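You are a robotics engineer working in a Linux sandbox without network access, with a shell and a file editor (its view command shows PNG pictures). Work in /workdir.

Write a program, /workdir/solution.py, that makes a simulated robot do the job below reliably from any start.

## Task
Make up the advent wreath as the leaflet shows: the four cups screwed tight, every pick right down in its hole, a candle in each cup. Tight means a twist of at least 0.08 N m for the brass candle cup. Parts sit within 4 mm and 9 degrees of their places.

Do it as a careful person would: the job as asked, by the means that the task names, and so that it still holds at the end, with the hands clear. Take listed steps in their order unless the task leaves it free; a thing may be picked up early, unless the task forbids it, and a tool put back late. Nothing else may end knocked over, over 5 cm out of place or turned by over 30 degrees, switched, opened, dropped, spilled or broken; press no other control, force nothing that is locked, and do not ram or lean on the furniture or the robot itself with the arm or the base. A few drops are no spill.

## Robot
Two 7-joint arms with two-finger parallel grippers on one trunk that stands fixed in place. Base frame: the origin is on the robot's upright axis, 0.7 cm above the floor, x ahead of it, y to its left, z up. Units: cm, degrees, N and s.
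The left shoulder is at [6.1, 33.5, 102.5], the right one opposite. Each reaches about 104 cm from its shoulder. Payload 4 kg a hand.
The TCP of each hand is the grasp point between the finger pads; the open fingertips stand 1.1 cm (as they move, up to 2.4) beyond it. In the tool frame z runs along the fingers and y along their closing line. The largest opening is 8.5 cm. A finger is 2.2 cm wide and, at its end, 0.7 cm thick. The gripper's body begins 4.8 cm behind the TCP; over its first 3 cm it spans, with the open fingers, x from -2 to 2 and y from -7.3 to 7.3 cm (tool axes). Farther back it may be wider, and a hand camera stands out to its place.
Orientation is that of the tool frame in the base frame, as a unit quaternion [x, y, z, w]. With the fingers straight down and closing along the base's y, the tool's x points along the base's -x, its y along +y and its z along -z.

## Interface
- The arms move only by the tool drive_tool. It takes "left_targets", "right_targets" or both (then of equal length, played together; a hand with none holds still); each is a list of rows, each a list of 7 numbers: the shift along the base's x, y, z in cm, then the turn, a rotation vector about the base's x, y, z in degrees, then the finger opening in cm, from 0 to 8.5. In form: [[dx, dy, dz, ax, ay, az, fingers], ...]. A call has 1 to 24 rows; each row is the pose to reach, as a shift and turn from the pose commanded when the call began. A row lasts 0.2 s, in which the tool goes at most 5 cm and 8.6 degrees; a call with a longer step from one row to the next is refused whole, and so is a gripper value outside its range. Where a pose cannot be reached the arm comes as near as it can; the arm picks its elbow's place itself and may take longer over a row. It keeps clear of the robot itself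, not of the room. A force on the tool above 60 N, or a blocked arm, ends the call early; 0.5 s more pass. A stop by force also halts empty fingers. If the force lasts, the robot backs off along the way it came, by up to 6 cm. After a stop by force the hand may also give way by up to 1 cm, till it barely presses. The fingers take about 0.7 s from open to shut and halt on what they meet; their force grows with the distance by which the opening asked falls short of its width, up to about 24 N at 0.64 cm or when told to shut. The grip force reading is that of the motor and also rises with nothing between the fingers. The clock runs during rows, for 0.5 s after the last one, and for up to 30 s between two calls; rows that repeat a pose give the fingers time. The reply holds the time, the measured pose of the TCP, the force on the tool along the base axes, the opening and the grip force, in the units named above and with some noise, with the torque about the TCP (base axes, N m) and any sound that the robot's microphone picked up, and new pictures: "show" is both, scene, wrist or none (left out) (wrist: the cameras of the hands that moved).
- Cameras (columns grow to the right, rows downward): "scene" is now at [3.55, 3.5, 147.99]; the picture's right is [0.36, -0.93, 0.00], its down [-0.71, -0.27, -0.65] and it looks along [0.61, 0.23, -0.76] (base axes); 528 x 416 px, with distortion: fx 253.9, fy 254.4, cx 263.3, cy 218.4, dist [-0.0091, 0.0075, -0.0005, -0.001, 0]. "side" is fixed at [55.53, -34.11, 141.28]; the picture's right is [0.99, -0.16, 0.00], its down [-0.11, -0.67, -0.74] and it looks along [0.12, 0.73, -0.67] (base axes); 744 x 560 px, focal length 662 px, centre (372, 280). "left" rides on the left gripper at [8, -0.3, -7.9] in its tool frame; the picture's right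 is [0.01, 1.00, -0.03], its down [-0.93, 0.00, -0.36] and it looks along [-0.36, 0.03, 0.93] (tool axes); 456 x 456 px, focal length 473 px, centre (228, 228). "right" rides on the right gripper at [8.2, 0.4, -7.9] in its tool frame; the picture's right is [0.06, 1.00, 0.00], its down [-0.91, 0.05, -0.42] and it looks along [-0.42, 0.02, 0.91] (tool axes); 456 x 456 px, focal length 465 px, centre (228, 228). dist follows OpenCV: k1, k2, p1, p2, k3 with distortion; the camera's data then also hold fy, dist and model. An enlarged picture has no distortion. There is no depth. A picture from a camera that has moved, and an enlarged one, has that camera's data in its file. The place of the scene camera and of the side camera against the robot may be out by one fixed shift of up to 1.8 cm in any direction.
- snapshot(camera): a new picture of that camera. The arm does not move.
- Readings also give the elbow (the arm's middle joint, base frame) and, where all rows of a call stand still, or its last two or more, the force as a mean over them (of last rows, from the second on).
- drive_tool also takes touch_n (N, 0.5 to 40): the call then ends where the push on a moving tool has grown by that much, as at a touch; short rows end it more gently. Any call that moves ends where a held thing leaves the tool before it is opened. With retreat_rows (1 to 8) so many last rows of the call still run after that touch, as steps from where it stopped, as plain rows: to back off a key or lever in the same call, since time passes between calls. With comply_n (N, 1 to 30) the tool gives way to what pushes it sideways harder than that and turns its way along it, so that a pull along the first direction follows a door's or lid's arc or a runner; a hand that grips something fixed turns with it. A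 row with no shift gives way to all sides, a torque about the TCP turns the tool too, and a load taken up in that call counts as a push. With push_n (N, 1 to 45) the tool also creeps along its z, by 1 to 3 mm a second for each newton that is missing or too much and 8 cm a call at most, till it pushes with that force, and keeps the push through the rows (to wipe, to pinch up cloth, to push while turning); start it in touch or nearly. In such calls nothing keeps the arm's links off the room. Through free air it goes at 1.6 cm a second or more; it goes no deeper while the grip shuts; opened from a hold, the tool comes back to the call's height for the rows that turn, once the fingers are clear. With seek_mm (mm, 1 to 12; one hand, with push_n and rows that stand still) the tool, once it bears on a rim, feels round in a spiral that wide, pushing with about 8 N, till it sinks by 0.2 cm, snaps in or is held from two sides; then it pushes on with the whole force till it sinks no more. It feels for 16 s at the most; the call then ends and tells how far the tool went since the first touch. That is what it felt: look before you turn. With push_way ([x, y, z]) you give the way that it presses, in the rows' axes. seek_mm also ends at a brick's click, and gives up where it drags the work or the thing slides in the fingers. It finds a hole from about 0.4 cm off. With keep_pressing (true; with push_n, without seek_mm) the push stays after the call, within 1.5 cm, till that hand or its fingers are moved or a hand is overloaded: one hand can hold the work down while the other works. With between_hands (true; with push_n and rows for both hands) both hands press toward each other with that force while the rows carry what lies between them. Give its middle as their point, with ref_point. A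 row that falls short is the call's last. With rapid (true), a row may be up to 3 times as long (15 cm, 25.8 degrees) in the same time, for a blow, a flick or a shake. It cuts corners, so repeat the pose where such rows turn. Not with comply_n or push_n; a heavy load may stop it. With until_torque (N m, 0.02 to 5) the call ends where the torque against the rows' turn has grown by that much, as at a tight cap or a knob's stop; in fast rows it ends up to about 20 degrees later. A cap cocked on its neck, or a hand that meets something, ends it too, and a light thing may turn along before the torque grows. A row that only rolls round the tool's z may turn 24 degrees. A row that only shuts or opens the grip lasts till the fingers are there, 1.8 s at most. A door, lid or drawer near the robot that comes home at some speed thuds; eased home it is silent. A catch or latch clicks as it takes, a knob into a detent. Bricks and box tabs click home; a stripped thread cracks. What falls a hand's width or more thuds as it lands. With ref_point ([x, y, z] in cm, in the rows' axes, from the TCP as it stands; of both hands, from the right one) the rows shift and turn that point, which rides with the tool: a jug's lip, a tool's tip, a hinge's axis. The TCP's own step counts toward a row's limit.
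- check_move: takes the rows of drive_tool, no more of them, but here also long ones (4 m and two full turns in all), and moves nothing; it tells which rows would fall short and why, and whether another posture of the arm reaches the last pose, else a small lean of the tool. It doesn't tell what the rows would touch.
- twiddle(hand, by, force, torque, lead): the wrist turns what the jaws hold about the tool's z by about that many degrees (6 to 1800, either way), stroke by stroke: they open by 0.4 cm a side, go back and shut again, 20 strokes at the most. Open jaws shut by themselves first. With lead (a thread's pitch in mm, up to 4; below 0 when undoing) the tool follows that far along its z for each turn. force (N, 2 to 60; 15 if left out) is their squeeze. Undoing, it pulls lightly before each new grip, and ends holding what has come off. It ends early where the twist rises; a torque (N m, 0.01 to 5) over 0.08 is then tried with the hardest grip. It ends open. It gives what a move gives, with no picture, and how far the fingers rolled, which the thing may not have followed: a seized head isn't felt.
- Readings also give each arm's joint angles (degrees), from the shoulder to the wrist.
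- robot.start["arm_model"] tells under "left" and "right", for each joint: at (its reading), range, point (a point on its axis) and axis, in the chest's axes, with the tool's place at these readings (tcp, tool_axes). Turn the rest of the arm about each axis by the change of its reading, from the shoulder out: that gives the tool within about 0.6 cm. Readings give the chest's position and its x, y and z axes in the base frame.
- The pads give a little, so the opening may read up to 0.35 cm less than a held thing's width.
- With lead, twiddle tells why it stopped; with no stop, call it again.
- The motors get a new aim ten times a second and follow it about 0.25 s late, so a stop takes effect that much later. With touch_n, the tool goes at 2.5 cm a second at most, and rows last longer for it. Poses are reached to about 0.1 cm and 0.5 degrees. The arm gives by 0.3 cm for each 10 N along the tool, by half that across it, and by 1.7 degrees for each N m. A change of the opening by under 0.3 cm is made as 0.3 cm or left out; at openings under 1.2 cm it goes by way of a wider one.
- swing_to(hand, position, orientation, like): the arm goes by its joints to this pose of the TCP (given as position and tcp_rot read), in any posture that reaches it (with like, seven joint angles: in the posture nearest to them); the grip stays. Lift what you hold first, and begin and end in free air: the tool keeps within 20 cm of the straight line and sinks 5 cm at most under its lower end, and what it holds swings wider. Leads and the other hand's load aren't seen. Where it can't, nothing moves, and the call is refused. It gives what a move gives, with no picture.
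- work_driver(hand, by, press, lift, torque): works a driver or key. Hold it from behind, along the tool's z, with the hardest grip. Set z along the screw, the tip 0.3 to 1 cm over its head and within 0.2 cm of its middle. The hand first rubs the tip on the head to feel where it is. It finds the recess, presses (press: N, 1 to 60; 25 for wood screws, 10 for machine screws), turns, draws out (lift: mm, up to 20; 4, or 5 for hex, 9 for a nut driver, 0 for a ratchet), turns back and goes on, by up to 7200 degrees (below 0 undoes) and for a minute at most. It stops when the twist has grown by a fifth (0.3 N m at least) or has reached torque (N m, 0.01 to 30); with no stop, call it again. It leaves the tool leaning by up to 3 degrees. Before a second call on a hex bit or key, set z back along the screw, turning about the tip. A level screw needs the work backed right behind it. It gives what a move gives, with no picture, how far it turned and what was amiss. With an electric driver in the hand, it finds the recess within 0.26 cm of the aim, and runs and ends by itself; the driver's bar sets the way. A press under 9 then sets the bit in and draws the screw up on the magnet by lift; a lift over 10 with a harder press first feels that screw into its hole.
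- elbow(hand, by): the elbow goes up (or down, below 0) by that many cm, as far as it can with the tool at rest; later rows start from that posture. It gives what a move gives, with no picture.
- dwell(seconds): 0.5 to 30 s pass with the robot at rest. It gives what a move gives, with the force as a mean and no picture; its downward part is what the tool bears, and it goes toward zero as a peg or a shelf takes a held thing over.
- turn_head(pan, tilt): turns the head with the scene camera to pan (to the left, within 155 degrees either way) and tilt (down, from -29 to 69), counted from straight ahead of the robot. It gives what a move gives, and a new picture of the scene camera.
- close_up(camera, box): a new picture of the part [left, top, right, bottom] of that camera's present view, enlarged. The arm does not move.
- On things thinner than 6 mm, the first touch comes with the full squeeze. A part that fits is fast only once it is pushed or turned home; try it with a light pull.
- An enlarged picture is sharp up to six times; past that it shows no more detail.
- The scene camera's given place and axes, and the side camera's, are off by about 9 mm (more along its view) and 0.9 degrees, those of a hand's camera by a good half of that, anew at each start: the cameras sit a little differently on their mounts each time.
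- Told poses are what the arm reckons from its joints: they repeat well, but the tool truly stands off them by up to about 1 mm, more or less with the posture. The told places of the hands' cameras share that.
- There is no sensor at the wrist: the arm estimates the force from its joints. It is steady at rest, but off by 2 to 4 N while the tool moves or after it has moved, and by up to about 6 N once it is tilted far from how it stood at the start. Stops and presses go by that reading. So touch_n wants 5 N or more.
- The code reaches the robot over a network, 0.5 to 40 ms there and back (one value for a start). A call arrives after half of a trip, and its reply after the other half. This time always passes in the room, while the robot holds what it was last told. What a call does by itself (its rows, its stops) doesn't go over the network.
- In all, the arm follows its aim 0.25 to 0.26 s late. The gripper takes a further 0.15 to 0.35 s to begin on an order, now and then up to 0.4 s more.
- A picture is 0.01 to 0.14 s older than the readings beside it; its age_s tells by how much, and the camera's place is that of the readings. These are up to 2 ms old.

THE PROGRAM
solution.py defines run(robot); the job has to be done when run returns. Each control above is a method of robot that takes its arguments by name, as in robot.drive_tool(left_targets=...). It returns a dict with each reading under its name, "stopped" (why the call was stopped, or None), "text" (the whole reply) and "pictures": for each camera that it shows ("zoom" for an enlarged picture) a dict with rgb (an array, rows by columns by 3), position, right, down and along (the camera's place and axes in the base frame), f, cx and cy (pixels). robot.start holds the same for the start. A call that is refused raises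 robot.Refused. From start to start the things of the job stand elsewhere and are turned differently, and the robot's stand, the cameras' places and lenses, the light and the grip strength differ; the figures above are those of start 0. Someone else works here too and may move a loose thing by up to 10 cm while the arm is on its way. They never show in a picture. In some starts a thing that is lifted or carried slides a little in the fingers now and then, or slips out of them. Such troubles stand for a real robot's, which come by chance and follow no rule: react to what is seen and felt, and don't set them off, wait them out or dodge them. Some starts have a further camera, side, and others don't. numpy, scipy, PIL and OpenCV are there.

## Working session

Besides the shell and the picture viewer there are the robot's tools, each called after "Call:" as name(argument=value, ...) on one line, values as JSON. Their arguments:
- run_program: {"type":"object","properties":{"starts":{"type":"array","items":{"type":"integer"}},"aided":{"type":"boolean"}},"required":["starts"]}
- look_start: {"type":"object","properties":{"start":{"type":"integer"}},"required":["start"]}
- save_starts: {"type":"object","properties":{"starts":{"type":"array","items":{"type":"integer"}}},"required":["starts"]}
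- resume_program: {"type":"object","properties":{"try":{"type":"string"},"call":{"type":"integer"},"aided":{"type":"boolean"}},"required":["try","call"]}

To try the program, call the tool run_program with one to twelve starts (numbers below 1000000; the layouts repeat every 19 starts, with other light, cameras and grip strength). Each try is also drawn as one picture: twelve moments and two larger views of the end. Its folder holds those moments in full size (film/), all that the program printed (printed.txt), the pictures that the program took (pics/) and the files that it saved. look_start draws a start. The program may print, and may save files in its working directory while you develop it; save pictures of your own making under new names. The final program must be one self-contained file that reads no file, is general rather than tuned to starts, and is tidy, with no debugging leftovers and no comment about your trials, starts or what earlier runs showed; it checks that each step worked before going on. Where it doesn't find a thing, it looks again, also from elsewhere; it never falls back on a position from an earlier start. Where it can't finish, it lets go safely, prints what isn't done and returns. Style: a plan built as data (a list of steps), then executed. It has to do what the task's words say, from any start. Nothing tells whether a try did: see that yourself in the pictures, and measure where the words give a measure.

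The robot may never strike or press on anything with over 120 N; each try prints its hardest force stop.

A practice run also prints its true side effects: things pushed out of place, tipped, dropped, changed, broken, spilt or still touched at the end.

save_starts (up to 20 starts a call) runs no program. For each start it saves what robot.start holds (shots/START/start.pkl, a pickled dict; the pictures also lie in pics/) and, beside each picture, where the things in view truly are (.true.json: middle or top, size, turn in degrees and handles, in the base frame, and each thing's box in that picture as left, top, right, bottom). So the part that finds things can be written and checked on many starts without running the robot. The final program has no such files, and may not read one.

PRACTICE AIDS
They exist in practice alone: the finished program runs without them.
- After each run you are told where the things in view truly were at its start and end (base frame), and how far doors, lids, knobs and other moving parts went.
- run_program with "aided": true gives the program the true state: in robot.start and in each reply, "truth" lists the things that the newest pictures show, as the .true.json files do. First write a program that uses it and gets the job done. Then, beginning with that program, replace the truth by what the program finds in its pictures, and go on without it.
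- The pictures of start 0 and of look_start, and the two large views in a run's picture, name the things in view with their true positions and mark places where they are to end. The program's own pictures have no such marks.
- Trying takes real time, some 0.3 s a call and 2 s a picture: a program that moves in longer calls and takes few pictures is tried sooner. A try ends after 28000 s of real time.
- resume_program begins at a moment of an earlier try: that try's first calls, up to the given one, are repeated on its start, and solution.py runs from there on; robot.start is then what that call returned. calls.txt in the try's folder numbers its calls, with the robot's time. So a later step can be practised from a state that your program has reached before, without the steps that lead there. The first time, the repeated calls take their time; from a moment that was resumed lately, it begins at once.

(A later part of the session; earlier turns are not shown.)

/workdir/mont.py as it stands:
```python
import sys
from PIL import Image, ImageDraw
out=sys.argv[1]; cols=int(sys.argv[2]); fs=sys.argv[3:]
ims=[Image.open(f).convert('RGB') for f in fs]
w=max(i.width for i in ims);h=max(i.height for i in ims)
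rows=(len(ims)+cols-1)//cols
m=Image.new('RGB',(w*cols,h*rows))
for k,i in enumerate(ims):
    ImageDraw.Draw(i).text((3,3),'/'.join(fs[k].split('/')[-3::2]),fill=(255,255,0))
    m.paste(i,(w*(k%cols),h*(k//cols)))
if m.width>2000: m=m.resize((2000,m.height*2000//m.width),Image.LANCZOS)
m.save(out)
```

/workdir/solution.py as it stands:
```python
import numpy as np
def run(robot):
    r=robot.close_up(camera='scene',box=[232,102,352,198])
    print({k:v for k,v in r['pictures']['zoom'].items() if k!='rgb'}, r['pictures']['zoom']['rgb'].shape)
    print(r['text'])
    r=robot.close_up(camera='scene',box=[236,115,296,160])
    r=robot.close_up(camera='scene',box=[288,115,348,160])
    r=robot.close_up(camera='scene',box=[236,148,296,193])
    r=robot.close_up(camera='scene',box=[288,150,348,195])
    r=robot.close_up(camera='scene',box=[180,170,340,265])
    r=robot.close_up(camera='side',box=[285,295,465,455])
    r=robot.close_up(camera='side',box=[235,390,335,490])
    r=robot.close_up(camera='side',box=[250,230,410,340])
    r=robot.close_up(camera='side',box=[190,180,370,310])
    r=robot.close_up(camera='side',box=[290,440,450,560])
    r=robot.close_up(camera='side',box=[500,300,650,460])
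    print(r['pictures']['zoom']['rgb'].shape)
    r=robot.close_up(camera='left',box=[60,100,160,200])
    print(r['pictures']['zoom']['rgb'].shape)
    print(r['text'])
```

View /workdir/v/a.png

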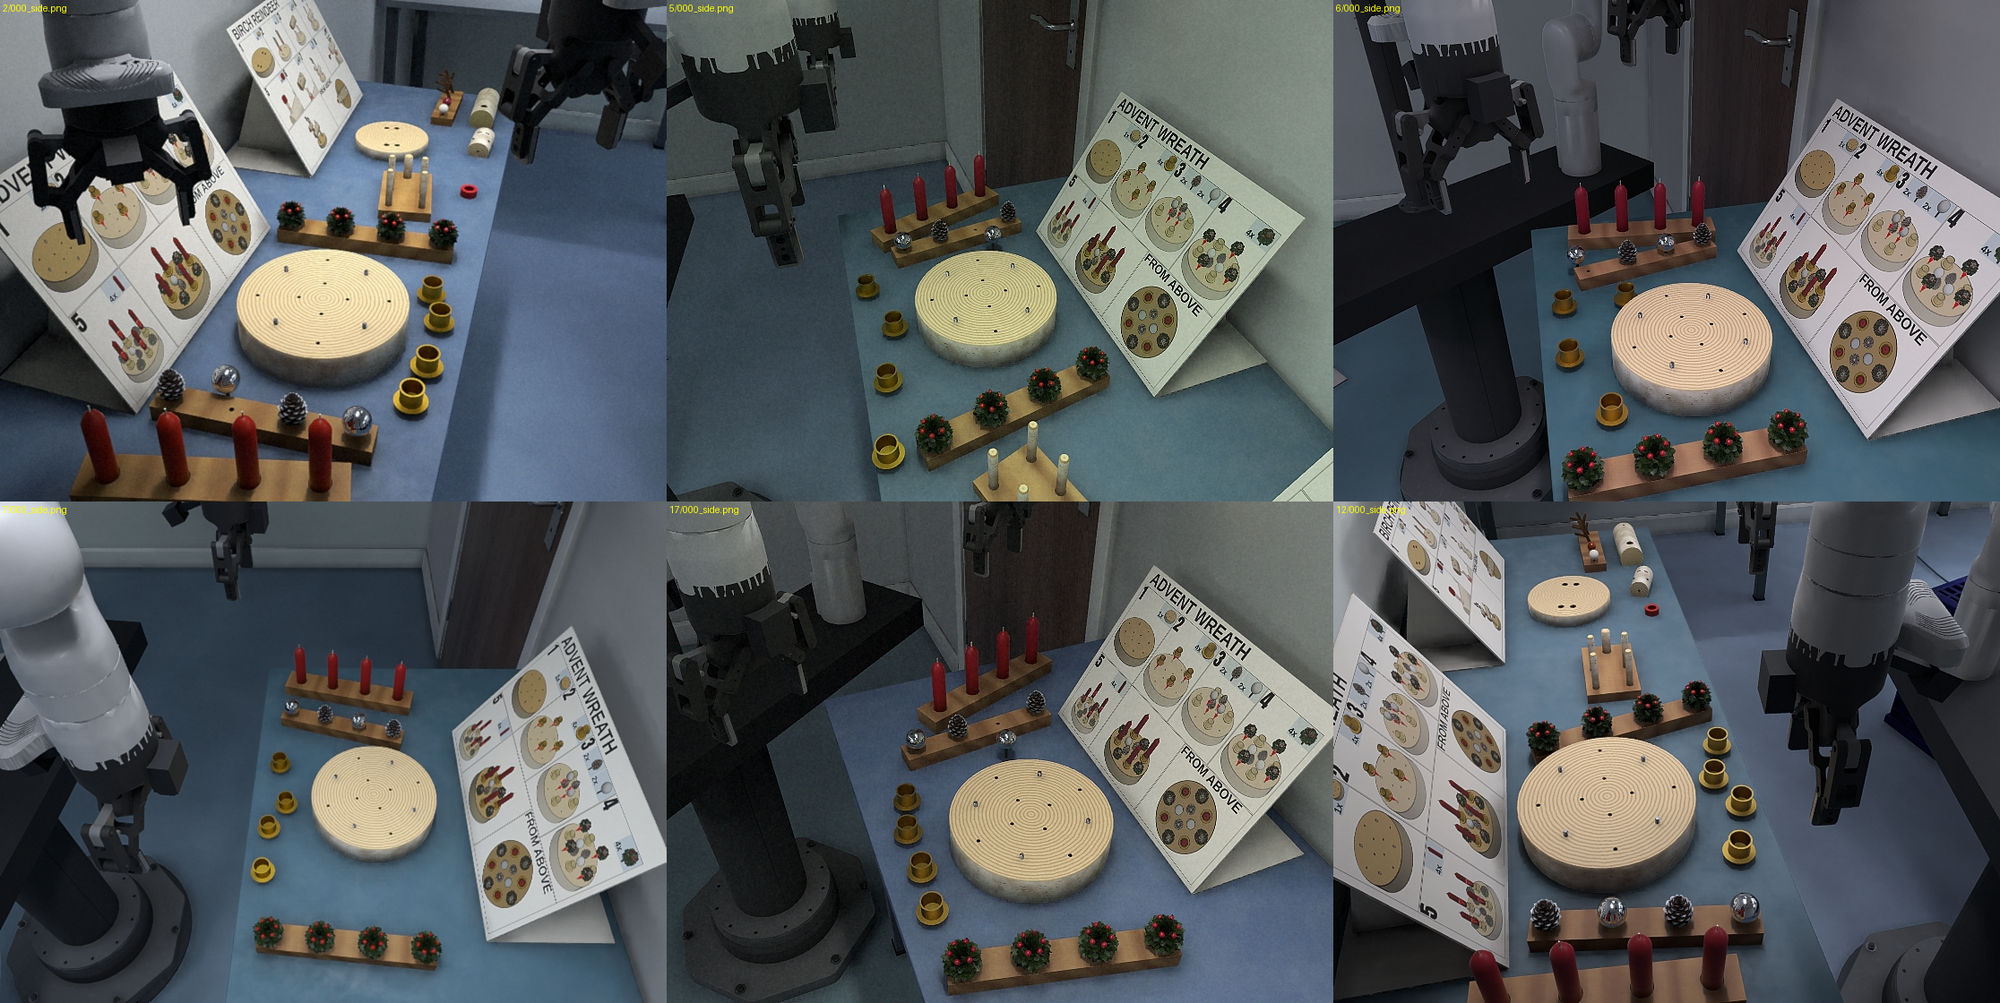

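Call:
save_starts(starts=[20,21,22,23,24,25,26,27,28,29,30,31,32,33,34,35,36,37,38,39])

```text
shots/20: start.pkl, pics/000_scene.true.json, pics/000_right.true.json, pics/000_left.true.json, pics/000_side.true.json
shots/21: start.pkl, pics/000_scene.true.json, pics/000_right.true.json, pics/000_left.true.json, pics/000_side.true.json
shots/22: start.pkl, pics/000_scene.true.json, pics/000_right.true.json, pics/000_left.true.json, pics/000_side.true.json
shots/23: start.pkl, pics/000_scene.true.json, pics/000_right.true.json, pics/000_left.true.json, pics/000_side.true.json
shots/24: start.pkl, pics/000_scene.true.json, pics/000_right.true.json, pics/000_left.true.json, pics/000_side.true.json
shots/25: start.pkl, pics/000_scene.true.json, pics/000_right.true.json, pics/000_left.true.json, pics/000_side.true.json
shots/26: start.pkl, pics/000_scene.true.json, pics/000_right.true.json, pics/000_left.true.json, pics/000_side.true.json
shots/27: start.pkl, pics/000_scene.true.json, pics/000_right.true.json, pics/000_left.true.json, pics/000_side.true.json
shots/28: start.pkl, pics/000_scene.true.json, pics/000_right.true.json, pics/000_left.true.json, pics/000_side.true.json
shots/29: start.pkl, pics/000_scene.true.json, pics/000_right.true.json, pics/000_left.true.json, pics/000_side.true.json
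shots/30: start.pkl, pics/000_scene.true.json, pics/000_right.true.json, pics/000_left.true.json, pics/000_side.true.json
shots/31: start.pkl, pics/000_scene.true.json, pics/000_right.true.json, pics/000_left.true.json, pics/000_side.true.json
shots/32: start.pkl, pics/000_scene.true.json, pics/000_right.true.json, pics/000_left.true.json, pics/000_side.true.json
shots/33: start.pkl, pics/000_scene.true.json, pics/000_right.true.json, pics/000_left.true.json, pics/000_side.true.json
shots/34: start.pkl, pics/000_scene.true.json, pics/000_right.true.json, pics/000_left.true.json, pics/000_side.true.json
shots/35: start.pkl, pics/000_scene.true.json, pics/000_right.true.json, pics/000_left.true.json, pics/000_side.true.json
shots/36: start.pkl, pics/000_scene.true.json, pics/000_right.true.json, pics/000_left.true.json, pics/000_side.true.json
shots/37: start.pkl, pics/000_scene.true.json, pics/000_right.true.json, pics/000_left.true.json, pics/000_side.true.json
shots/38: start.pkl, pics/000_scene.true.json, pics/000_right.true.json, pics/000_left.true.json, pics/000_side.true.json
shots/39: start.pkl, pics/000_scene.true.json, pics/000_right.true.json, pics/000_left.true.json, pics/000_side.true.json
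```

```bash
cd /workdir; python3 - <<'E'
import pickle,json,glob,numpy as np,cv2
from PIL import Image
tiles=[]
for s in range(40):
    d=pickle.load(open(f'shots/{s}/start.pkl','rb'))
    p=d['pictures']
    th=json.load(open(f'shots/{s}/pics/000_scene.true.json'))['things']
    from scipy.spatial.transform import Rotation as R
    o=''
    for h in ['left','right']:
        Rt=R.from_quat(d[h+'_tcp_rot']).as_matrix()
        o+=f" {h} {np.round(Rt.T@(p[h]['position']-d[h+'_position']),1)} {np.round(Rt.T@p[h]['along'],2)} f{p[h]['f']} {p[h]['rgb'].shape[:2]} {'dist' in p[h]}"
    print(s,len(p),p['scene']['f'],p['scene']['rgb'].shape[:2],np.round(p['scene'].get('dist',[0]),2)[:2],o)
    b=np.array([t['box'] for t in th if 'box' in t]); c=(b[:,:2].min(0)+b[:,2:].max(0))/2
    tiles.append(np.array(Image.fromarray(p['scene']['rgb']).crop((c[0]-120,c[1]-130,c[0]+120,c[1]+80)).resize((240,210))))
Image.fromarray(np.vstack([np.hstack(tiles[i*8:i*8+8]) for i in range(5)])).save('v/a.png')
E
```

```text
0 4 253.9 (416, 528) [-0.01  0.01]  left [ 8.1 -0.4 -7.8] [-0.36  0.04  0.93] f473.4 (456, 456) False right [ 8.2  0.3 -7.9] [-0.42  0.03  0.91] f465.1 (456, 456) False
1 4 296.1 (416, 528) [-0.01 -0.02]  left [ 7.7  0.4 -7.4] [-0.45 -0.05  0.89] f406.8 (456, 456) False right [ 7.8 -0.4 -8.1] [-0.41  0.06  0.91] f478.4 (456, 456) False
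2 4 263.5 (416, 528) [-0.05  0.02]  left [ 8.2  0.4 -7.9] [-0.42 -0.05  0.9 ] f382.4 (456, 456) False right [ 8.2 -0.1 -7.8] [-0.41 -0.06  0.91] f397.9 (456, 456) False
3 4 224.5 (416, 528) [-0.06  0.01]  left [ 8.3  0.2 -7.9] [-0.48  0.06  0.88] f410.0 (456, 456) False right [ 8.4 -0.1 -7.6] [-0.36  0.05  0.93] f384.1 (456, 456) False
4 4 254.7 (416, 528) [-0.04  0.01]  left [ 8.2 -0.2 -7.4] [-0.42 -0.    0.91] f380.0 (456, 456) False right [ 7.8  0.  -7.7] [-0.36  0.04  0.93] f387.9 (456, 456) False
5 4 241.5 (416, 528) [-0.03  0.  ]  left [ 8.5 -0.5 -7.9] [-0.5   0.01  0.87] f399.8 (456, 456) False right [ 7.8  0.  -7.6] [-0.45 -0.    0.89] f478.2 (456, 456) False
6 4 274.3 (416, 528) [-0.04  0.01]  left [ 8.   0.4 -7.6] [-0.48  0.01  0.88] f428.0 (456, 456) False right [ 8.  -0.5 -7.5] [-0.42  0.    0.91] f455.0 (456, 456) False
7 4 242.9 (416, 528) [-0.06  0.02]  left [ 8.1  0.2 -7.4] [-0.45 -0.05  0.89] f416.2 (456, 456) False right [ 7.9 -0.2 -8. ] [-0.38  0.07  0.92] f404.2 (456, 456) False
8 4 195.6 (416, 528) [-0.02  0.03]  left [ 7.9  0.  -7.3] [-0.48  0.01  0.88] f450.5 (456, 456) False right [ 7.7 -0.3 -7.8] [-0.46 -0.07  0.89] f434.2 (456, 456) False
9 4 295.2 (416, 528) [-0.06  0.01]  left [ 8.4 -0.5 -8. ] [-0.36  0.07  0.93] f383.8 (456, 456) False right [ 7.4  0.1 -7.5] [-0.41 -0.    0.91] f391.6 (456, 456) False
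10 4 233.1 (416, 528) [ 0.02 -0.01]  left [ 8.3 -0.4 -7.8] [-0.44 -0.03  0.9 ] f380.3 (456, 456) False right [ 8.2  0.2 -7.8] [-0.35 -0.03  0.94] f479.5 (456, 456) False
11 4 249.2 (416, 528) [ 0.01 -0.  ]  left [ 8.  -0.5 -8. ] [-0.43  0.04  0.9 ] f388.3 (456, 456) False right [ 8.1  0.5 -7.7] [-0.48  0.06  0.87] f422.5 (456, 456) False
12 4 214.6 (416, 528) [ 0.01 -0.  ]  left [ 8.2 -0.1 -7.9] [-0.38  0.01  0.92] f458.1 (456, 456) False right [ 8.1 -0.5 -7.6] [-0.47  0.01  0.88] f440.4 (456, 456) False
13 4 234.3 (416, 528) [-0.04  0.03]  left [ 8.  -0.5 -7.7] [-0.42 -0.    0.91] f419.5 (456, 456) False right [ 7.8  0.4 -7.5] [-0.45  0.05  0.89] f416.5 (456, 456) False
14 4 235.5 (416, 528) [-0.02  0.01]  left [ 8.4  0.4 -8. ] [-0.35  0.02  0.94] f381.7 (456, 456) False right [ 8.  -0.3 -7.6] [-0.37  0.04  0.93] f448.9 (456, 456) False
15 4 253.2 (416, 528) [-0.03  0.02]  left [ 8.3 -0.2 -7.9] [-0.42  0.02  0.91] f388.6 (456, 456) False right [ 8.2  0.1 -7.8] [-0.39  0.04  0.92] f385.6 (456, 456) False
16 4 281.0 (416, 528) [-0.04  0.  ]  left [ 8.   0.6 -7.7] [-0.35  0.01  0.94] f394.1 (456, 456) False right [ 7.8 -0.2 -7.7] [-0.37 -0.01  0.93] f475.8 (456, 456) False
17 4 226.3 (416, 528) [ 0.01 -0.01]  left [ 8.2  0.4 -7.3] [-0.49  0.06  0.87] f442.2 (456, 456) False right [ 8.   0.4 -8. ] [-0.39 -0.01  0.92] f470.1 (456, 456) False
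18 4 295.0 (416, 528) [-0.06  0.01]  left [ 7.9  0.4 -7.6] [-0.47  0.    0.88] f459.9 (456, 456) False right [ 7.9 -0.2 -7.7] [-0.37  0.05  0.93] f393.4 (456, 456) False
19 4 234.9 (416, 528) [-0.05  0.  ]  left [ 8.3  0.4 -7.4] [-0.47  0.02  0.88] f457.6 (456, 456) False right [ 7.9  0.1 -7.8] [-0.45 -0.01  0.89] f437.7 (456, 456) False
20 4 252.0 (416, 528) [-0.05  0.01]  left [ 7.6 -0.5 -7.5] [-0.45  0.02  0.89] f410.9 (456, 456) False right [ 7.8 -0.4 -8. ] [-0.4   0.04  0.91] f400.1 (456, 456) False
21 4 270.4 (416, 528) [-0.04  0.01]  left [ 8.  -0.2 -7.8] [-0.47 -0.03  0.88] f422.0 (456, 456) False right [ 8.4  0.5 -7.7] [-0.36  0.02  0.93] f436.6 (456, 456) False
22 4 243.0 (416, 528) [ 0.   -0.01]  left [ 8.  -0.2 -7.8] [-0.5  -0.02  0.86] f424.6 (456, 456) False right [ 7.8 -0.6 -7.8] [-0.37  0.07  0.93] f462.3 (456, 456) False
23 4 269.7 (416, 528) [-0.05  0.  ]  left [ 7.9  0.3 -7.8] [-0.38 -0.01  0.93] f440.8 (456, 456) False right [ 7.4 -0.7 -7.6] [-0.44  0.03  0.9 ] f393.1 (456, 456) False
24 4 246.5 (416, 528) [-0.04  0.01]  left [ 7.9  0.2 -7.5] [-0.38  0.02  0.92] f480.5 (456, 456) False right [ 7.9 -0.7 -7.8] [-0.36 -0.06  0.93] f451.1 (456, 456) False
25 4 203.6 (416, 528) [-0.    0.01]  left [ 8.5  0.5 -8. ] [-0.47 -0.06  0.88] f384.2 (456, 456) False right [ 7.7 -0.6 -7.9] [-0.49  0.01  0.87] f385.4 (456, 456) False
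26 4 222.3 (416, 528) [-0.04  0.04]  left [ 8.2 -0.4 -7.4] [-0.49  0.05  0.87] f465.5 (456, 456) False right [ 8.3  0.3 -7.9] [-0.48 -0.    0.88] f413.9 (456, 456) False
27 4 240.7 (416, 528) [-0.    0.01]  left [ 8.2  0.3 -7.4] [-0.49 -0.06  0.87] f401.8 (456, 456) False right [ 7.9 -0.3 -7.7] [-0.48 -0.01  0.88] f395.2 (456, 456) False
28 4 230.9 (416, 528) [-0.03 -0.  ]  left [ 8.3 -0.6 -7.6] [-0.39 -0.04  0.92] f469.2 (456, 456) False right [ 7.8 -0.7 -7.8] [-0.5   0.02  0.86] f404.2 (456, 456) False
29 4 243.9 (416, 528) [-0.02 -0.01]  left [ 8.5 -0.3 -8. ] [-0.45  0.06  0.89] f418.0 (456, 456) False right [ 8.4 -0.  -7.9] [-0.36  0.03  0.93] f480.7 (456, 456) False
30 4 242.6 (416, 528) [-0.05  0.01]  left [ 8.4  0.5 -7.9] [-0.37 -0.01  0.93] f413.6 (456, 456) False right [ 8.1  0.1 -7.7] [-0.44 -0.06  0.9 ] f408.3 (456, 456) False
31 4 222.1 (416, 528) [ 0.01 -0.01]  left [ 7.9  0.5 -7.9] [-0.37  0.04  0.93] f427.5 (456, 456) False right [ 7.8 -0.  -7.8] [-0.51  0.01  0.86] f432.5 (456, 456) False
32 4 251.4 (416, 528) [-0.04  0.01]  left [ 8.4 -0.2 -7.7] [-0.45 -0.02  0.89] f409.1 (456, 456) False right [ 7.9  0.5 -8. ] [-0.46  0.01  0.89] f481.3 (456, 456) False
33 4 237.0 (416, 528) [-0.03  0.  ]  left [ 8.6 -0.2 -7.7] [-0.35  0.06  0.94] f443.0 (456, 456) False right [ 8.2  0.3 -7.7] [-0.38 -0.07  0.92] f465.2 (456, 456) False
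34 4 286.5 (416, 528) [-0.04  0.01]  left [ 7.7 -0.2 -8. ] [-0.45  0.06  0.89] f419.0 (456, 456) False right [ 8.4 -0.  -8. ] [-0.35  0.02  0.93] f467.7 (456, 456) False
35 4 229.9 (416, 528) [-0.04  0.01]  left [ 7.9  0.3 -8. ] [-0.4   0.02  0.92] f442.2 (456, 456) False right [ 8.3  0.5 -8.1] [-0.43 -0.    0.9 ] f397.7 (456, 456) False
36 4 243.2 (416, 528) [-0.05  0.01]  left [ 7.9  0.2 -7.4] [-0.41  0.03  0.91] f389.8 (456, 456) False right [ 7.6 -0.1 -7.7] [-0.39  0.03  0.92] f468.0 (456, 456) False
37 4 283.3 (416, 528) [-0.05  0.01]  left [ 7.8 -0.1 -7.5] [-0.49 -0.03  0.87] f427.1 (456, 456) False right [ 7.8 -0.  -7.8] [-0.39  0.02  0.92] f433.8 (456, 456) False
38 4 234.9 (416, 528) [-0.02  0.01]  left [ 8.5 -0.6 -8.1] [-0.47  0.03  0.88] f411.5 (456, 456) False right [ 7.6  0.2 -8. ] [-0.5   0.03  0.86] f474.7 (456, 456) False
39 4 251.8 (416, 528) [0.01 0.  ]  left [ 8.4 -0.1 -8. ] [-0.44 -0.04  0.9 ] f435.3 (456, 456) False right [ 7.9 -0.5 -7.5] [-0.49  0.03  0.87] f431.7 (456, 456) False
```

View /workdir/v/a.png

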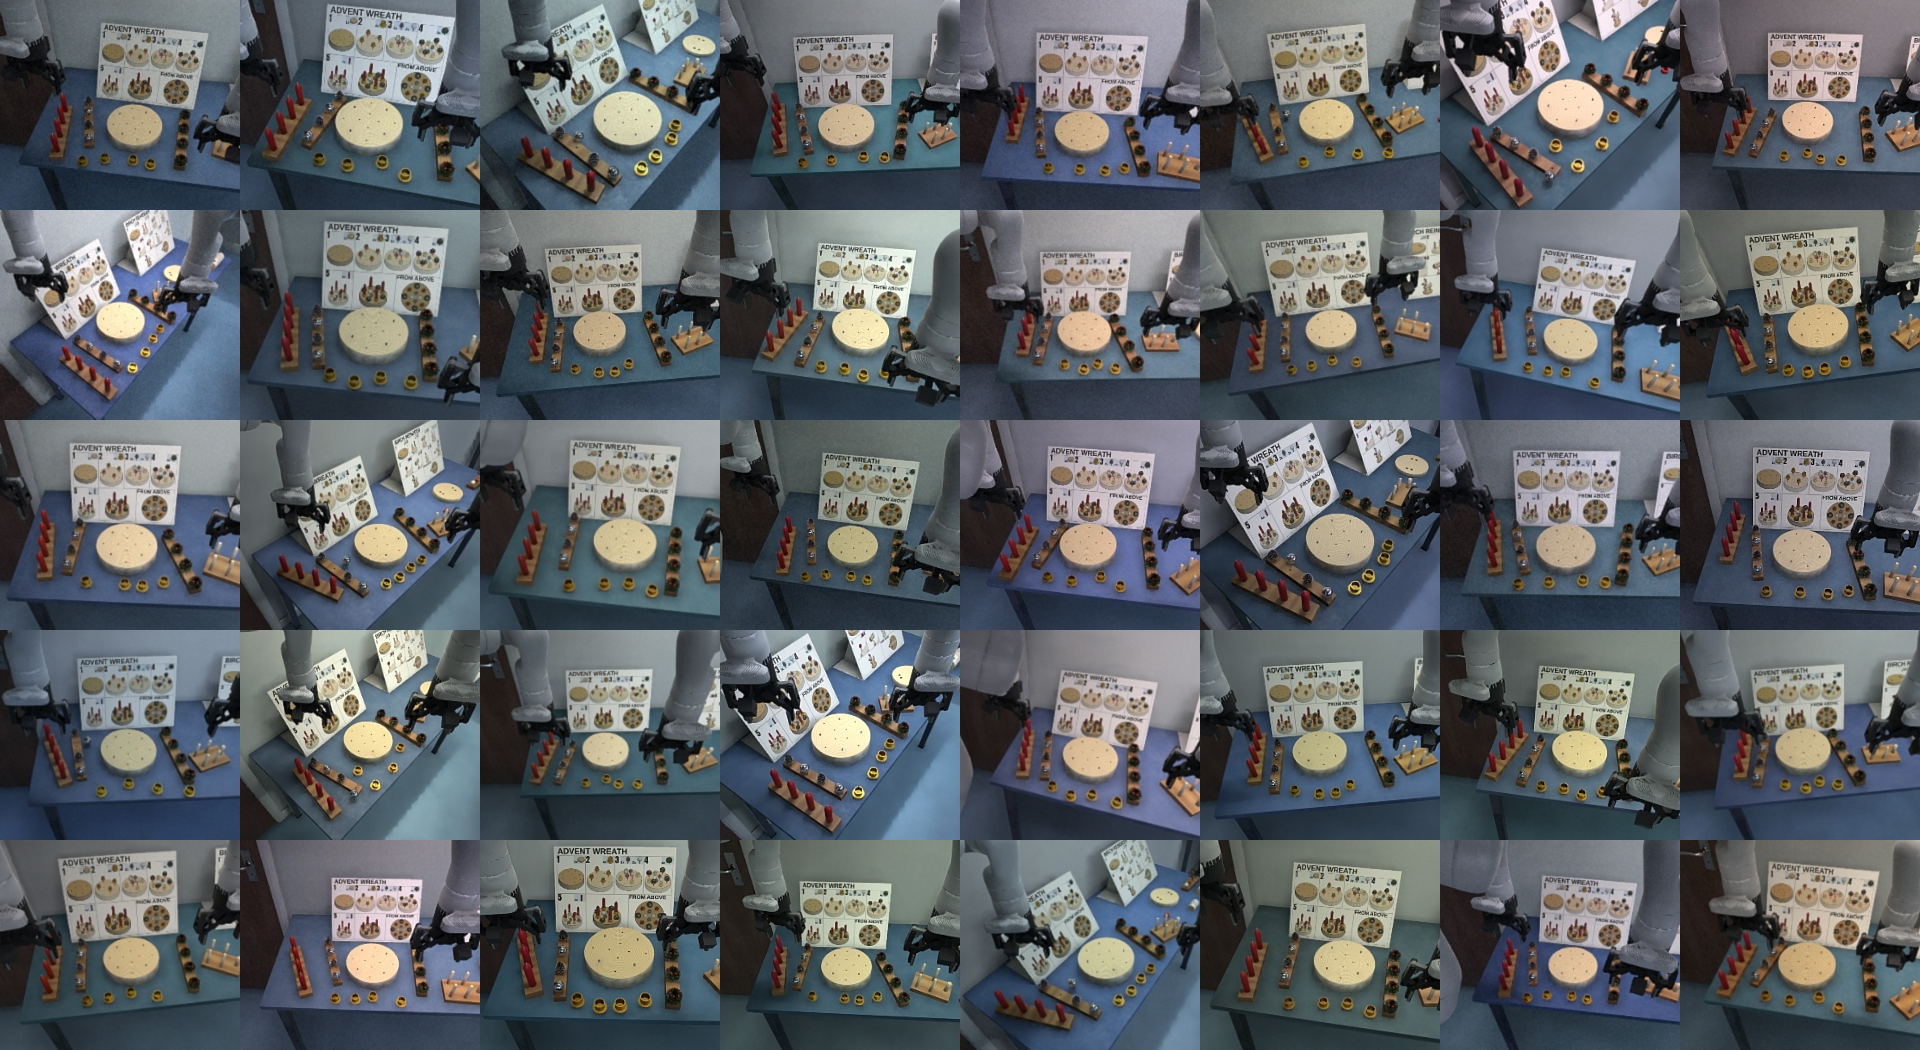

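```bash
cd /workdir; python3 - <<'E'
import json,numpy as np
def T(s): return json.load(open(f'shots/{s}/pics/000_scene.true.json'))['things']
for s in range(21):
    a,b=T(s),T(s+19)
    for A,B,l in ((a,b,s),(b,a,s+19)):
        for t in A:
            d=min(np.linalg.norm(np.array(t['centre'])-u['centre']) for u in B)
            if d>0.3: print(l,t['name'],t['centre'],t['foot_top_z'],t['tilt'],round(d,1))
    print(s,a[0]['yaw'],b[0]['yaw'],a[0]['size'],b[0]['size'],a[0]['centre'],b[0]['centre'])
E
```

```text
0 -65.0 -65.0 [20.4, 20.4, 5.4] [20.4, 20.4, 5.4] [66.1, 21.5, 75.9] [66.1, 21.5, 75.9]
1 -85.0 -86.0 [22.1, 22.1, 5.8] [22.1, 22.1, 5.8] [69.7, 11.6, 76.3] [69.7, 11.6, 76.3]
2 -24.0 -24.0 [23.2, 23.2, 6.1] [23.2, 23.2, 6.1] [62.7, -3.1, 76.1] [62.7, -3.1, 76.1]
3 -97.0 -97.0 [23.4, 23.4, 6.2] [23.4, 23.4, 6.2] [66.4, 12.5, 76.4] [66.4, 12.5, 76.4]
4 -67.0 -67.0 [20.8, 20.8, 5.5] [20.8, 20.8, 5.5] [69.9, 7.2, 76.3] [69.9, 7.2, 76.3]
5 -95.0 -95.0 [21.7, 21.7, 5.7] [21.7, 21.7, 5.7] [69.1, -6.7, 76.5] [69.1, -6.7, 76.5]
6 -24.0 -24.0 [21.6, 21.6, 5.7] [21.6, 21.6, 5.7] [64.3, 2.2, 76.9] [64.3, 2.2, 76.9]
7 24.0 24.0 [20.4, 20.4, 5.4] [20.4, 20.4, 5.4] [72.3, 2.3, 75.8] [72.3, 2.3, 75.8]
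8 -40.0 -40.0 [22.6, 22.6, 6.0] [22.6, 22.6, 6.0] [65.8, 0.8, 76.9] [65.8, 0.8, 76.9]
9 -87.0 -87.0 [22.7, 22.7, 6.0] [22.7, 22.7, 6.0] [72.8, 24.0, 77.8] [72.8, 23.9, 77.8]
10 -71.0 -71.0 [21.0, 21.0, 5.5] [21.0, 21.0, 5.5] [68.9, 15.4, 76.9] [68.9, 15.4, 76.9]
11 -88.0 -88.0 [22.8, 22.8, 6.0] [22.8, 22.8, 6.0] [75.9, 14.9, 76.6] [75.9, 14.9, 76.6]
12 -83.0 -83.0 [23.8, 23.8, 6.3] [23.8, 23.8, 6.3] [70.1, -0.8, 76.6] [70.1, -0.8, 76.6]
13 -98.0 -98.0 [20.7, 20.7, 5.4] [20.7, 20.7, 5.4] [67.1, -11.0, 77.0] [67.1, -11.0, 77.0]
14 -100.0 -100.0 [21.3, 21.3, 5.6] [21.3, 21.3, 5.6] [67.7, -5.2, 76.0] [67.7, -5.2, 76.0]
15 -103.0 -103.0 [23.1, 23.1, 6.1] [23.1, 23.1, 6.1] [70.0, -8.1, 77.5] [70.0, -8.1, 77.5]
16 -77.0 -77.0 [20.9, 20.9, 5.5] [20.9, 20.9, 5.5] [66.6, 19.4, 76.3] [66.6, 19.4, 76.3]
17 -25.0 -25.0 [21.8, 21.8, 5.8] [21.8, 21.8, 5.8] [68.8, -1.1, 77.6] [68.8, -1.1, 77.6]
18 -81.0 -81.0 [21.1, 21.1, 5.6] [21.1, 21.1, 5.6] [72.4, 18.4, 76.1] [72.4, 18.4, 76.1]
19 -65.0 -65.0 [20.4, 20.4, 5.4] [20.4, 20.4, 5.4] [66.1, 21.5, 75.9] [66.1, 21.5, 75.9]
20 -86.0 -86.0 [22.1, 22.1, 5.8] [22.1, 22.1, 5.8] [69.7, 11.6, 76.3] [69.7, 11.6, 76.3]
```

```bash
mkdir -p /workdir/dev; cd /workdir/dev; cat > lib0.py <<'E'
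import numpy as np, pickle, time
from scipy.spatial.transform import Rotation as Rot
np.set_printoptions(precision=2,suppress=True,linewidth=200)
SH={'left':np.array([6.1,33.5,102.5]),'right':np.array([6.1,-33.5,102.5])}
def orient(az,tilt=0.,roll=0.):
    "camera side (tool x) toward azimuth az; fingers lean outward toward az by tilt"
    return (Rot.from_euler('z',az,degrees=True)*Rot.from_euler('y',-tilt,degrees=True)*Rot.from_euler('x',180,degrees=True)*Rot.from_euler('z',roll,degrees=True))
def azim(h,p): d=np.array(p)[:2]-SH[h][:2]; return np.degrees(np.arctan2(d[1],d[0]))
class Rig:
    def __init__(s,robot):
        s.r=robot; s.st=dict(robot.start); s.grip={h:min(8.5,s.st[h+'_width']) if s.st[h+'_grip_force']<3 else 0 for h in SH}; s.log=[]; s.truth=robot.start.get('truth')
    def note(s,r,tag=''):
        s.st.update(r)
        if r.get('truth'): s.truth=r['truth']
        if r.get('pictures'): s.log.append((tag,dict(s.st)))
        return r
    def save(s): pickle.dump(s.log,open('log.pkl','wb'))
    def pos(s,h): return np.array(s.st[h+'_position'])
    def rot(s,h): return Rot.from_quat(s.st[h+'_tcp_rot'])
    def brief(s,h,tag=''):
        t=s.st; print(tag,'t',t['time_s'],t[h+'_position'],'F',t[h+'_ft_force'],'T',t[h+'_wrist_torque'],'w',t[h+'_width'],t[h+'_grip_force'],'q',t[h+'_joint angles'],t.get('stopped'))
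    def drive(s,h,rows,tag='',**k):
        return s.note(s.r.drive_tool(**{h+'_targets':[[float(x) for x in r] for r in rows]},**k),tag)
    def move(s,h,p=None,R=None,grip=None,step=4.,turn=8.,tag='',hold=0,**k):
        if grip is not None: s.grip[h]=grip
        while True:
            d=np.zeros(3) if p is None else np.array(p)-s.pos(h)
            w=np.zeros(3) if R is None else (R*s.rot(h).inv()).as_rotvec(degrees=True)
            n=int(max(1,np.ceil(np.linalg.norm(d)/step),np.ceil(np.linalg.norm(w)/turn)))
            rows=[[*(d*i/n),*(w*i/n),s.grip[h]] for i in range(1,n+1)]
            rows+=rows[-1:]*hold
            if len(rows)<=24: return s.drive(h,rows,tag,**k)
            r=s.drive(h,rows[:20])
            if r['stopped']: return r
    def rel(s,h,d,**k): return s.move(h,s.pos(h)+d,**k)
    def fingers(s,h,w,**k): s.grip[h]=w; return s.drive(h,[[0]*6+[w]],**k)
    def swing(s,h,p,R,like=None):
        k={} if like is None else {'like':like}
        return s.note(s.r.swing_to(hand=h,position=[float(x) for x in p],orientation=[float(x) for x in R.as_quat()],**k))
    def snap(s,c,tag=''): return s.note(s.r.snapshot(camera=c),tag)
    def zoom(s,c,box,tag=''): return s.note(s.r.close_up(camera=c,box=[int(x) for x in box]),tag)
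def proj(p,X):
    d=np.array(X)-p['position']; z=d@p['along']
    return np.stack([p['cx']+p['f']*(d@p['right'])/z,p['cy']+p['f']*(d@p['down'])/z],-1)
def things(tr,n):
    if isinstance(tr,dict): tr=tr['things']
    return [t for t in tr if n in t['name']]
E
cat > e1.py <<'E'
def run(robot):
    g=Rig(robot); t0=time.time()
    print(str(g.truth)[:300])
    sl=things(g.truth,'slice')[0]; C=np.array(sl['centre'][:2]+[sl['foot_top_z'][1]])
    for h in ['left','right']:
        az=azim(h,C); u=np.array([np.cos(np.radians(az)),np.sin(np.radians(az)),0])
        park=np.array([42,45 if h=='left' else -35,108])
        r=g.swing(h,park,orient(azim(h,park),20)); g.brief(h,'swing')
        if h=='left': print(r['text'])
    for h in ['left','right']:
        az=azim(h,C)
        park=np.array([42,45 if h=='left' else -35,108])
        for da,tilt,roll,dist in [(0,25,0,28),(0,25,60,26),(0,25,-60,26),(0,45,0,24),(30,30,0,22),(-30,30,0,22),(0,15,0,24)]:
            R=orient(az+da,tilt+(15 if h=='right' else 0),roll)
            p=C-R.apply(np.array([8,0,-7.8])+dist*np.array([-0.4,0,0.917]))
            r=g.move(h,p,R,show='wrist',tag='cal'); g.brief(h,'cal'); print('  err',g.pos(h)-p,(g.rot(h)*R.inv()).as_rotvec(degrees=True))
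            r=g.drive(h,[[0]*6+[8.5]]*2,show='wrist',tag='cal2');print('  err',g.pos(h)-p,(g.rot(h)*R.inv()).as_rotvec(degrees=True),g.st[h+'_ft_force'],g.st[h+'_wrist_torque'])
        print(r['text']); print([k for k in r])
        g.move(h,park,orient(azim(h,park),20))
    r=robot.check_move(left_targets=[[10,0,0,0,0,0,8.5],[70,0,0,0,0,0,8.5]]); print({k:v for k,v in r.items() if k!='truth'})
    r=robot.check_move(left_targets=[[10,0,0,0,0,0,8.5]]); print({k:v for k,v in r.items() if k!='truth'})
    r=g.snap('scene'); print([k for k in r])
    g.save(); print(time.time()-t0)
E
cat lib0.py e1.py > ../solution.py
```

```text
(no output)
```

Call:
run_program(starts=[0], aided=true)

```text
start 0: the program ran to its end; ended at 69 s after 35 calls; force stops 0; side effects: none; picture: runs/004_start0/film.png
truly, at the start (base frame, cm): large birch slice middle [66.1, 21.5, 75.9], turned -65.0 degrees; tall red candle middle [46.3, 43.0, 78.9], turned -130.0 degrees; tall red candle middle [52.4, 45.2, 78.9], turned 21.0 degrees; tall red candle middle [58.5, 47.5, 78.9], turned -51.0 degrees; tall red candle middle [64.6, 49.8, 78.9], turned -179.0 degrees; silver ball pick middle [54.2, 34.5, 76.4], turned -155.0 degrees; boxwood pick middle [56.9, 1.9, 76.4], turned -156.0 degrees; frosted cone pick middle [60.0, 37.4, 76.6], turned -109.0 degrees; boxwood pick middle [64.0, 2.9, 76.4], turned 159.0 degrees; silver ball pick middle [65.9, 40.2, 76.4], turned 174.0 degrees; boxwood pick middle [71.2, 3.9, 76.4], turned 157.0 degrees; frosted cone pick middle [71.7, 43.1, 76.6], turned -80.0 degrees; boxwood pick middle [78.4, 4.9, 76.4], turned 170.0 degrees; brass candle cup middle [45.8, 33.1, 74.7], turned -163.0 degrees; brass candle cup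 middle [49.6, 26.5, 74.7], turned 176.0 degrees; brass candle cup middle [52.5, 17.3, 74.7], turned -94.0 degrees
truly, at the end (base frame, cm): large birch slice middle [66.1, 21.5, 75.9], turned -65.0 degrees; tall red candle middle [46.3, 43.0, 78.9], turned -130.0 degrees; tall red candle middle [52.4, 45.2, 78.9], turned 21.0 degrees; tall red candle middle [58.5, 47.5, 78.9], turned -51.0 degrees; tall red candle middle [64.6, 49.8, 78.9], turned -179.0 degrees; silver ball pick middle [54.2, 34.5, 76.4], turned -155.0 degrees; boxwood pick middle [56.9, 1.9, 76.4], turned -156.0 degrees; frosted cone pick middle [60.0, 37.4, 76.6], turned -109.0 degrees; boxwood pick middle [64.0, 2.9, 76.4], turned 159.0 degrees; silver ball pick middle [65.9, 40.2, 76.4], turned 174.0 degrees; boxwood pick middle [71.2, 3.9, 76.4], turned 157.0 degrees; frosted cone pick middle [71.7, 43.1, 76.6], turned -80.0 degrees; boxwood pick middle [78.4, 4.9, 76.4], turned 170.0 degrees; brass candle cup middle [45.8, 33.1, 74.7], turned -163.0 degrees; brass candle cup middle [49.6, 26.5, 74.7], turned 176.0 degrees; brass candle cup middle [52.5, 17.3, 74.7], turned -94.0 degrees
-0.02  0.05] [0.06 0.25 0.07] [0.8, 1.4, 1.8] [-0.51, 0.05, -0.02]
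cal t 61.9 [58.06, 19.72, 87.88] F [0.6, 0.0, 0.4] T [-0.04, -0.06, -0.06] w 8.52 0.1 q [-93.0, -71.1, -105.2, 76.7, -64.7, 35.2, -4.0] None
  err [-0.05 -0.01 -0.04] [-0.19 -0.21 -0.3 ]
  err [-0.08  0.04 -0.03] [-0.23 -0.11  0.07] [0.7, -0.1, 0.3] [-0.04, -0.08, -0.02]
cal t 64.5 [61.96, 17.68, 91.72] F [0.4, 1.9, 0.3] T [-0.32, -0.11, -0.17] w 8.52 0.1 q [-116.9, -56.9, -124.4, 64.6, -62.5, 53.1, 36.2] None
  err [0.08 0.04 0.02] [ 0.12 -0.17 -0.13]
  err [0.06 0.   0.02] [ 0.3  -0.22 -0.21] [0.3, 2.1, 0.6] [-0.35, -0.11, -0.2]
time_s: 65.4
left_position: [42.05, 45.01, 108.0]
left_tcp_rot: [0.973, 0.151, 0.172, -0.027]
left_ft_force: [1.4, -2.0, 0.6]
left_mean force: [1.37, -2.04, 0.51]
left_wrist_torque: [0.34, 0.19, -0.08]
left_width: 8.52
left_grip_force: 0.1
left_joint angles: [87.4, 14.2, 124.7, 109.3, -20.5, 60.8, 25.7]
left_elbow: [8.0, 22.3, 143.22]
right_position: [61.94, 17.64, 91.72]
right_tcp_rot: [0.9, 0.348, 0.244, -0.095]
right_ft_force: [0.3, 2.1, 0.6]
right_mean force: [0.41, 1.97, 0.51]
right_wrist_torque: [-0.35, -0.11, -0.2]
right_width: 8.52
right_grip_force: 0.0
right_joint angles: [-116.8, -56.9, -124.4, 64.7, -62.5, 53.0, 36.2]
right_elbow: [20.71, -0.61, 125.0]
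right joints allow a turn about the tool's z of: [210.0, -160.0]
chest position: [-0.0, 0.01, 102.48]
chest axes: [[1.0, 0.0, 0.0], [0.0, 1.0, 0.0], [0.0, 0.0, 1.0]]
head pan, tilt: [20.9, 49.1]
['stopped', 'text', 'time_s', 'left_position', 'left_tcp_rot', 'left_ft_force', 'left_mean force', 'left_wrist_torque', 'left_width', 'left_grip_force', 'left_joint angles', 'left_elbow', 'right_position', 'right_tcp_rot', 'right_ft_force', 'right_mean force', 'right_wrist_torque', 'right_width', 'right_grip_force', 'right_joint angles', 'right_elbow', "right joints allow a turn about the tool's z of", 'chest position', 'chest axes', 'head pan, tilt', 'truth', 'pictures']
{'stopped': None, 'text': 'left hand would fall short: row 2 (row 2: joint 4 at its end (1 is at the shoulder); short by 31.5 cm and 0.0 degrees; no clear posture reaches the last pose from here)', 'left hand would fall short': 'row 2 (row 2: joint 4 at its end (1 is at the shoulder); short by 31.5 cm and 0.0 degrees; no clear posture reaches the last pose from here)', 'pictures': {}}
{'stopped': None, 'text': 'every row is in reach', 'every row is in reach': '', 'pictures': {}}
['stopped', 'text', 'taken', 'truth', 'pictures']
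43.34469413757324
```

```bash
cd /workdir/runs; ls; ls 003*/ 003*/pics
```

```text
002_start0
004_start0ls: cannot access '003*/': No such file or directory
ls: cannot access '003*/pics': No such file or directory
```

```bash
cd /workdir/runs/004*; ls . ; grep -v '^left\|^right\|^chest' printed.txt | cut -c1-220 | head -50; python3 ../../mont.py /workdir/v/a.png 5 $(ls pics/0[0-3]?_{left,right}.png | grep -v 000 | awk 'NR%2==0')
```

```text
calls.txt
film
film.png
log.pkl
pics
printed.txt
solution.py
[{'name': 'large birch slice', 'centre': [66.1, 21.5, 75.9], 'size': [20.4, 20.4, 5.4], 'yaw': -65.0, 'tilt': 0, 'foot_top_z': [73.3, 78.6]}, {'name': 'tall red candle', 'centre': [46.3, 43.0, 78.9], 'size': [2.0, 1.9, 1
swing t 7.6 [41.96, 44.98, 108.05] F [1.5, -0.1, 0.8] T [-0.13, 0.21, -0.12] w 8.52 0.0 q [58.1, -15.2, 61.7, 109.0, 20.7, 60.0, -20.4] None
time_s: 7.6
head pan, tilt: [20.9, 49.1]
swing t 13.8 [41.96, -35.02, 107.97] F [0.0, -0.1, 0.5] T [0.08, -0.08, 0.0] w 8.52 0.1 q [-82.9, -16.1, -59.3, 108.8, -23.1, 62.1, 27.8] None
cal t 16.7 [61.57, 22.48, 96.0] F [1.3, -1.0, 0.6] T [0.08, 0.12, -0.12] w 8.52 0.0 q [44.5, 29.8, 51.0, 99.9, -42.2, 41.5, 36.9] None
  err [ 0.03  0.07 -0.15] [ 0.01  0.17 -0.33]
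  err [ 0.05  0.01 -0.05] [-0.1   0.15 -0.36] [0.8, -0.7, 1.2] [0.03, 0.05, -0.17]
cal t 19.7 [60.12, 20.65, 93.64] F [0.8, -1.5, 1.4] T [0.05, 0.15, -0.2] w 8.52 0.0 q [37.4, 26.7, 34.5, 104.1, -32.0, 31.3, 86.3] None
  err [ 0.01  0.07 -0.01] [-0.5  -0.21  0.15]
  err [-0.07  0.03 -0.01] [-0.42 -0.1   0.07] [0.3, -0.9, 1.2] [-0.01, 0.07, -0.14]
cal t 24.1 [60.98, 24.62, 93.67] F [0.8, -1.3, -0.4] T [0.03, -0.02, 0.0] w 8.52 0.1 q [47.6, 35.0, 61.3, 103.9, -56.3, 44.4, -9.2] None
  err [ 0.05 -0.03  0.02] [-0.21  0.16  0.14]
  err [ 0.06 -0.03  0.01] [-0.05  0.2  -0.09] [0.8, -1.3, -0.5] [0.05, -0.03, -0.01]
cal t 28.0 [57.38, 23.26, 89.79] F [2.5, 1.2, 1.1] T [-0.19, 0.39, -0.39] w 8.52 0.0 q [-12.5, 29.0, -29.7, 130.9, -27.8, -25.6, 33.6] None
  err [0.02 0.01 0.01] [ 0.06 -0.15  0.04]
  err [0.03 0.02 0.  ] [-0.05 -0.14 -0.01] [2.6, 1.1, 1.2] [-0.16, 0.4, -0.36]
cal t 31.5 [60.9, 19.66, 89.71] F [1.2, -0.7, 0.4] T [-0.01, 0.12, -0.22] w 8.52 0.0 q [67.4, 51.0, 74.3, 105.0, -58.6, 38.7, 9.7] None
  err [ 0.   -0.08 -0.01] [ 0.2  -0.04 -0.28]
  err [-0.03 -0.03  0.01] [ 0.2  -0.04 -0.28] [0.8, -0.7, 0.1] [0.06, 0.06, -0.19]
cal t 34.6 [61.96, 25.21, 89.77] F [2.1, -0.9, 0.8] T [0.03, 0.15, -0.18] w 8.52 0.0 q [6.4, 31.3, 13.7, 103.3, -52.9, 35.5, 86.7] None
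  err [-0.01  0.08  0.05] [0.28 0.07 0.17]
  err [-0.03  0.08  0.  ] [0.12 0.13 0.35] [2.3, -1.5, 0.9] [0.18, 0.15, -0.17]
cal t 37.0 [63.99, 21.88, 92.75] F [2.2, 0.8, 0.5] T [-0.19, 0.27, -0.17] w 8.52 0.1 q [39.7, 40.7, 51.0, 85.8, -41.1, 56.3, 31.3] None
  err [-0.02 -0.04  0.01] [-0.03 -0.    0.08]
  err [-0.02 -0.08  0.  ] [-0.12  0.01 -0.05] [2.0, 0.9, 0.4] [-0.27, 0.25, -0.19]
time_s: 38.0
head pan, tilt: [20.9, 49.1]
['stopped', 'text', 'time_s', 'left_position', 'left_tcp_rot', 'left_ft_force', 'left_mean force', 'left_wrist_torque', 'left_width', 'left_grip_force', 'left_joint angles', 'left_elbow', 'right_position', 'right_tcp_rot
cal t 44.0 [59.39, 15.39, 94.23] F [0.5, -0.6, -0.4] T [-0.07, -0.15, 0.15] w 8.52 0.1 q [-114.9, -45.4, -134.1, 84.5, -69.4, 33.8, 53.6] None
  err [-0.05 -0.   -0.12] [-0.01  0.09 -0.06]
  err [-0.04  0.01 -0.03] [ 0.15 -0.12  0.08] [0.5, 0.2, -0.3] [-0.18, -0.09, 0.11]
cal t 47.1 [60.62, 13.53, 91.7] F [-0.4, 1.1, 1.7] T [-0.48, -0.16, -0.1] w 8.52 0.1 q [-115.7, -48.5, -130.9, 87.0, -80.1, 35.9, 3.6] None
  err [ 0.04 -0.09  0.04] [ 0.36  0.15 -0.26]
  err [ 0.02 -0.06  0.08] [ 0.29 -0.02 -0.08] [-0.2, 1.0, 1.3] [-0.45, -0.14, -0.08]
cal t 51.8 [57.8, 16.74, 91.68] F [0.9, -0.3, 0.8] T [-0.11, 0.01, 0.1] w 8.52 0.0 q [-116.6, -44.9, -142.6, 87.1, -67.7, 25.7, 114.0] None
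  err [0.03 0.05 0.02] [-0.13 -0.32 -0.1 ]
  err [ 0.03  0.06 -0.  ] [-0.02 -0.24 -0.12] [0.5, -0.2, 0.9] [-0.13, -0.02, 0.07]
cal t 55.2 [57.58, 13.71, 87.08] F [0.4, 1.3, 1.6] T [-0.35, 0.01, -0.07] w 8.52 0.1 q [-116.7, -52.1, -143.0, 109.8, -154.8, 43.0, 137.5] None
  err [-0.04 -0.02 -0.01] [ 0.16 -0.05 -0.07]
  err [-0.02 -0.02 -0.07] [-0.02 -0.02 -0.01] [0.5, 1.6, 1.5] [-0.4, 0.0, -0.09]
cal t 58.0 [63.67, 13.68, 87.98] F [1.0, 1.3, 2.3] T [-0.52, 0.07, -0.01] w 8.52 0.1 q [-137.3, -55.1, -144.0, 76.5, -87.8, 56.6, 101.7] None
  err [ 0.03 -0.01  0.06] [0.06 0.25 0.07]
  err [ 0.03 -0.02  0.05] [0.06 0.25 0.07] [0.8, 1.4, 1.8] [-0.51, 0.05, -0.02]
cal t 61.9 [58.06, 19.72, 87.88] F [0.6, 0.0, 0.4] T [-0.04, -0.06, -0.06] w 8.52 0.1 q [-93.0, -71.1, -105.2, 76.7, -64.7, 35.2, -4.0] None
  err [-0.05 -0.01 -0.04] [-0.19 -0.21 -0.3 ]
  err [-0.08  0.04 -0.03] [-0.23 -0.11  0.07] [0.7, -0.1, 0.3] [-0.04, -0.08, -0.02]
cal t 64.5 [61.96, 17.68, 91.72] F [0.4, 1.9, 0.3] T [-0.32, -0.11, -0.17] w 8.52 0.1 q [-116.9, -56.9, -124.4, 64.6, -62.5, 53.1, 36.2] None
  err [0.08 0.04 0.02] [ 0.12 -0.17 -0.13]
  err [0.06 0.   0.02] [ 0.3  -0.22 -0.21] [0.3, 2.1, 0.6] [-0.35, -0.11, -0.2]
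```

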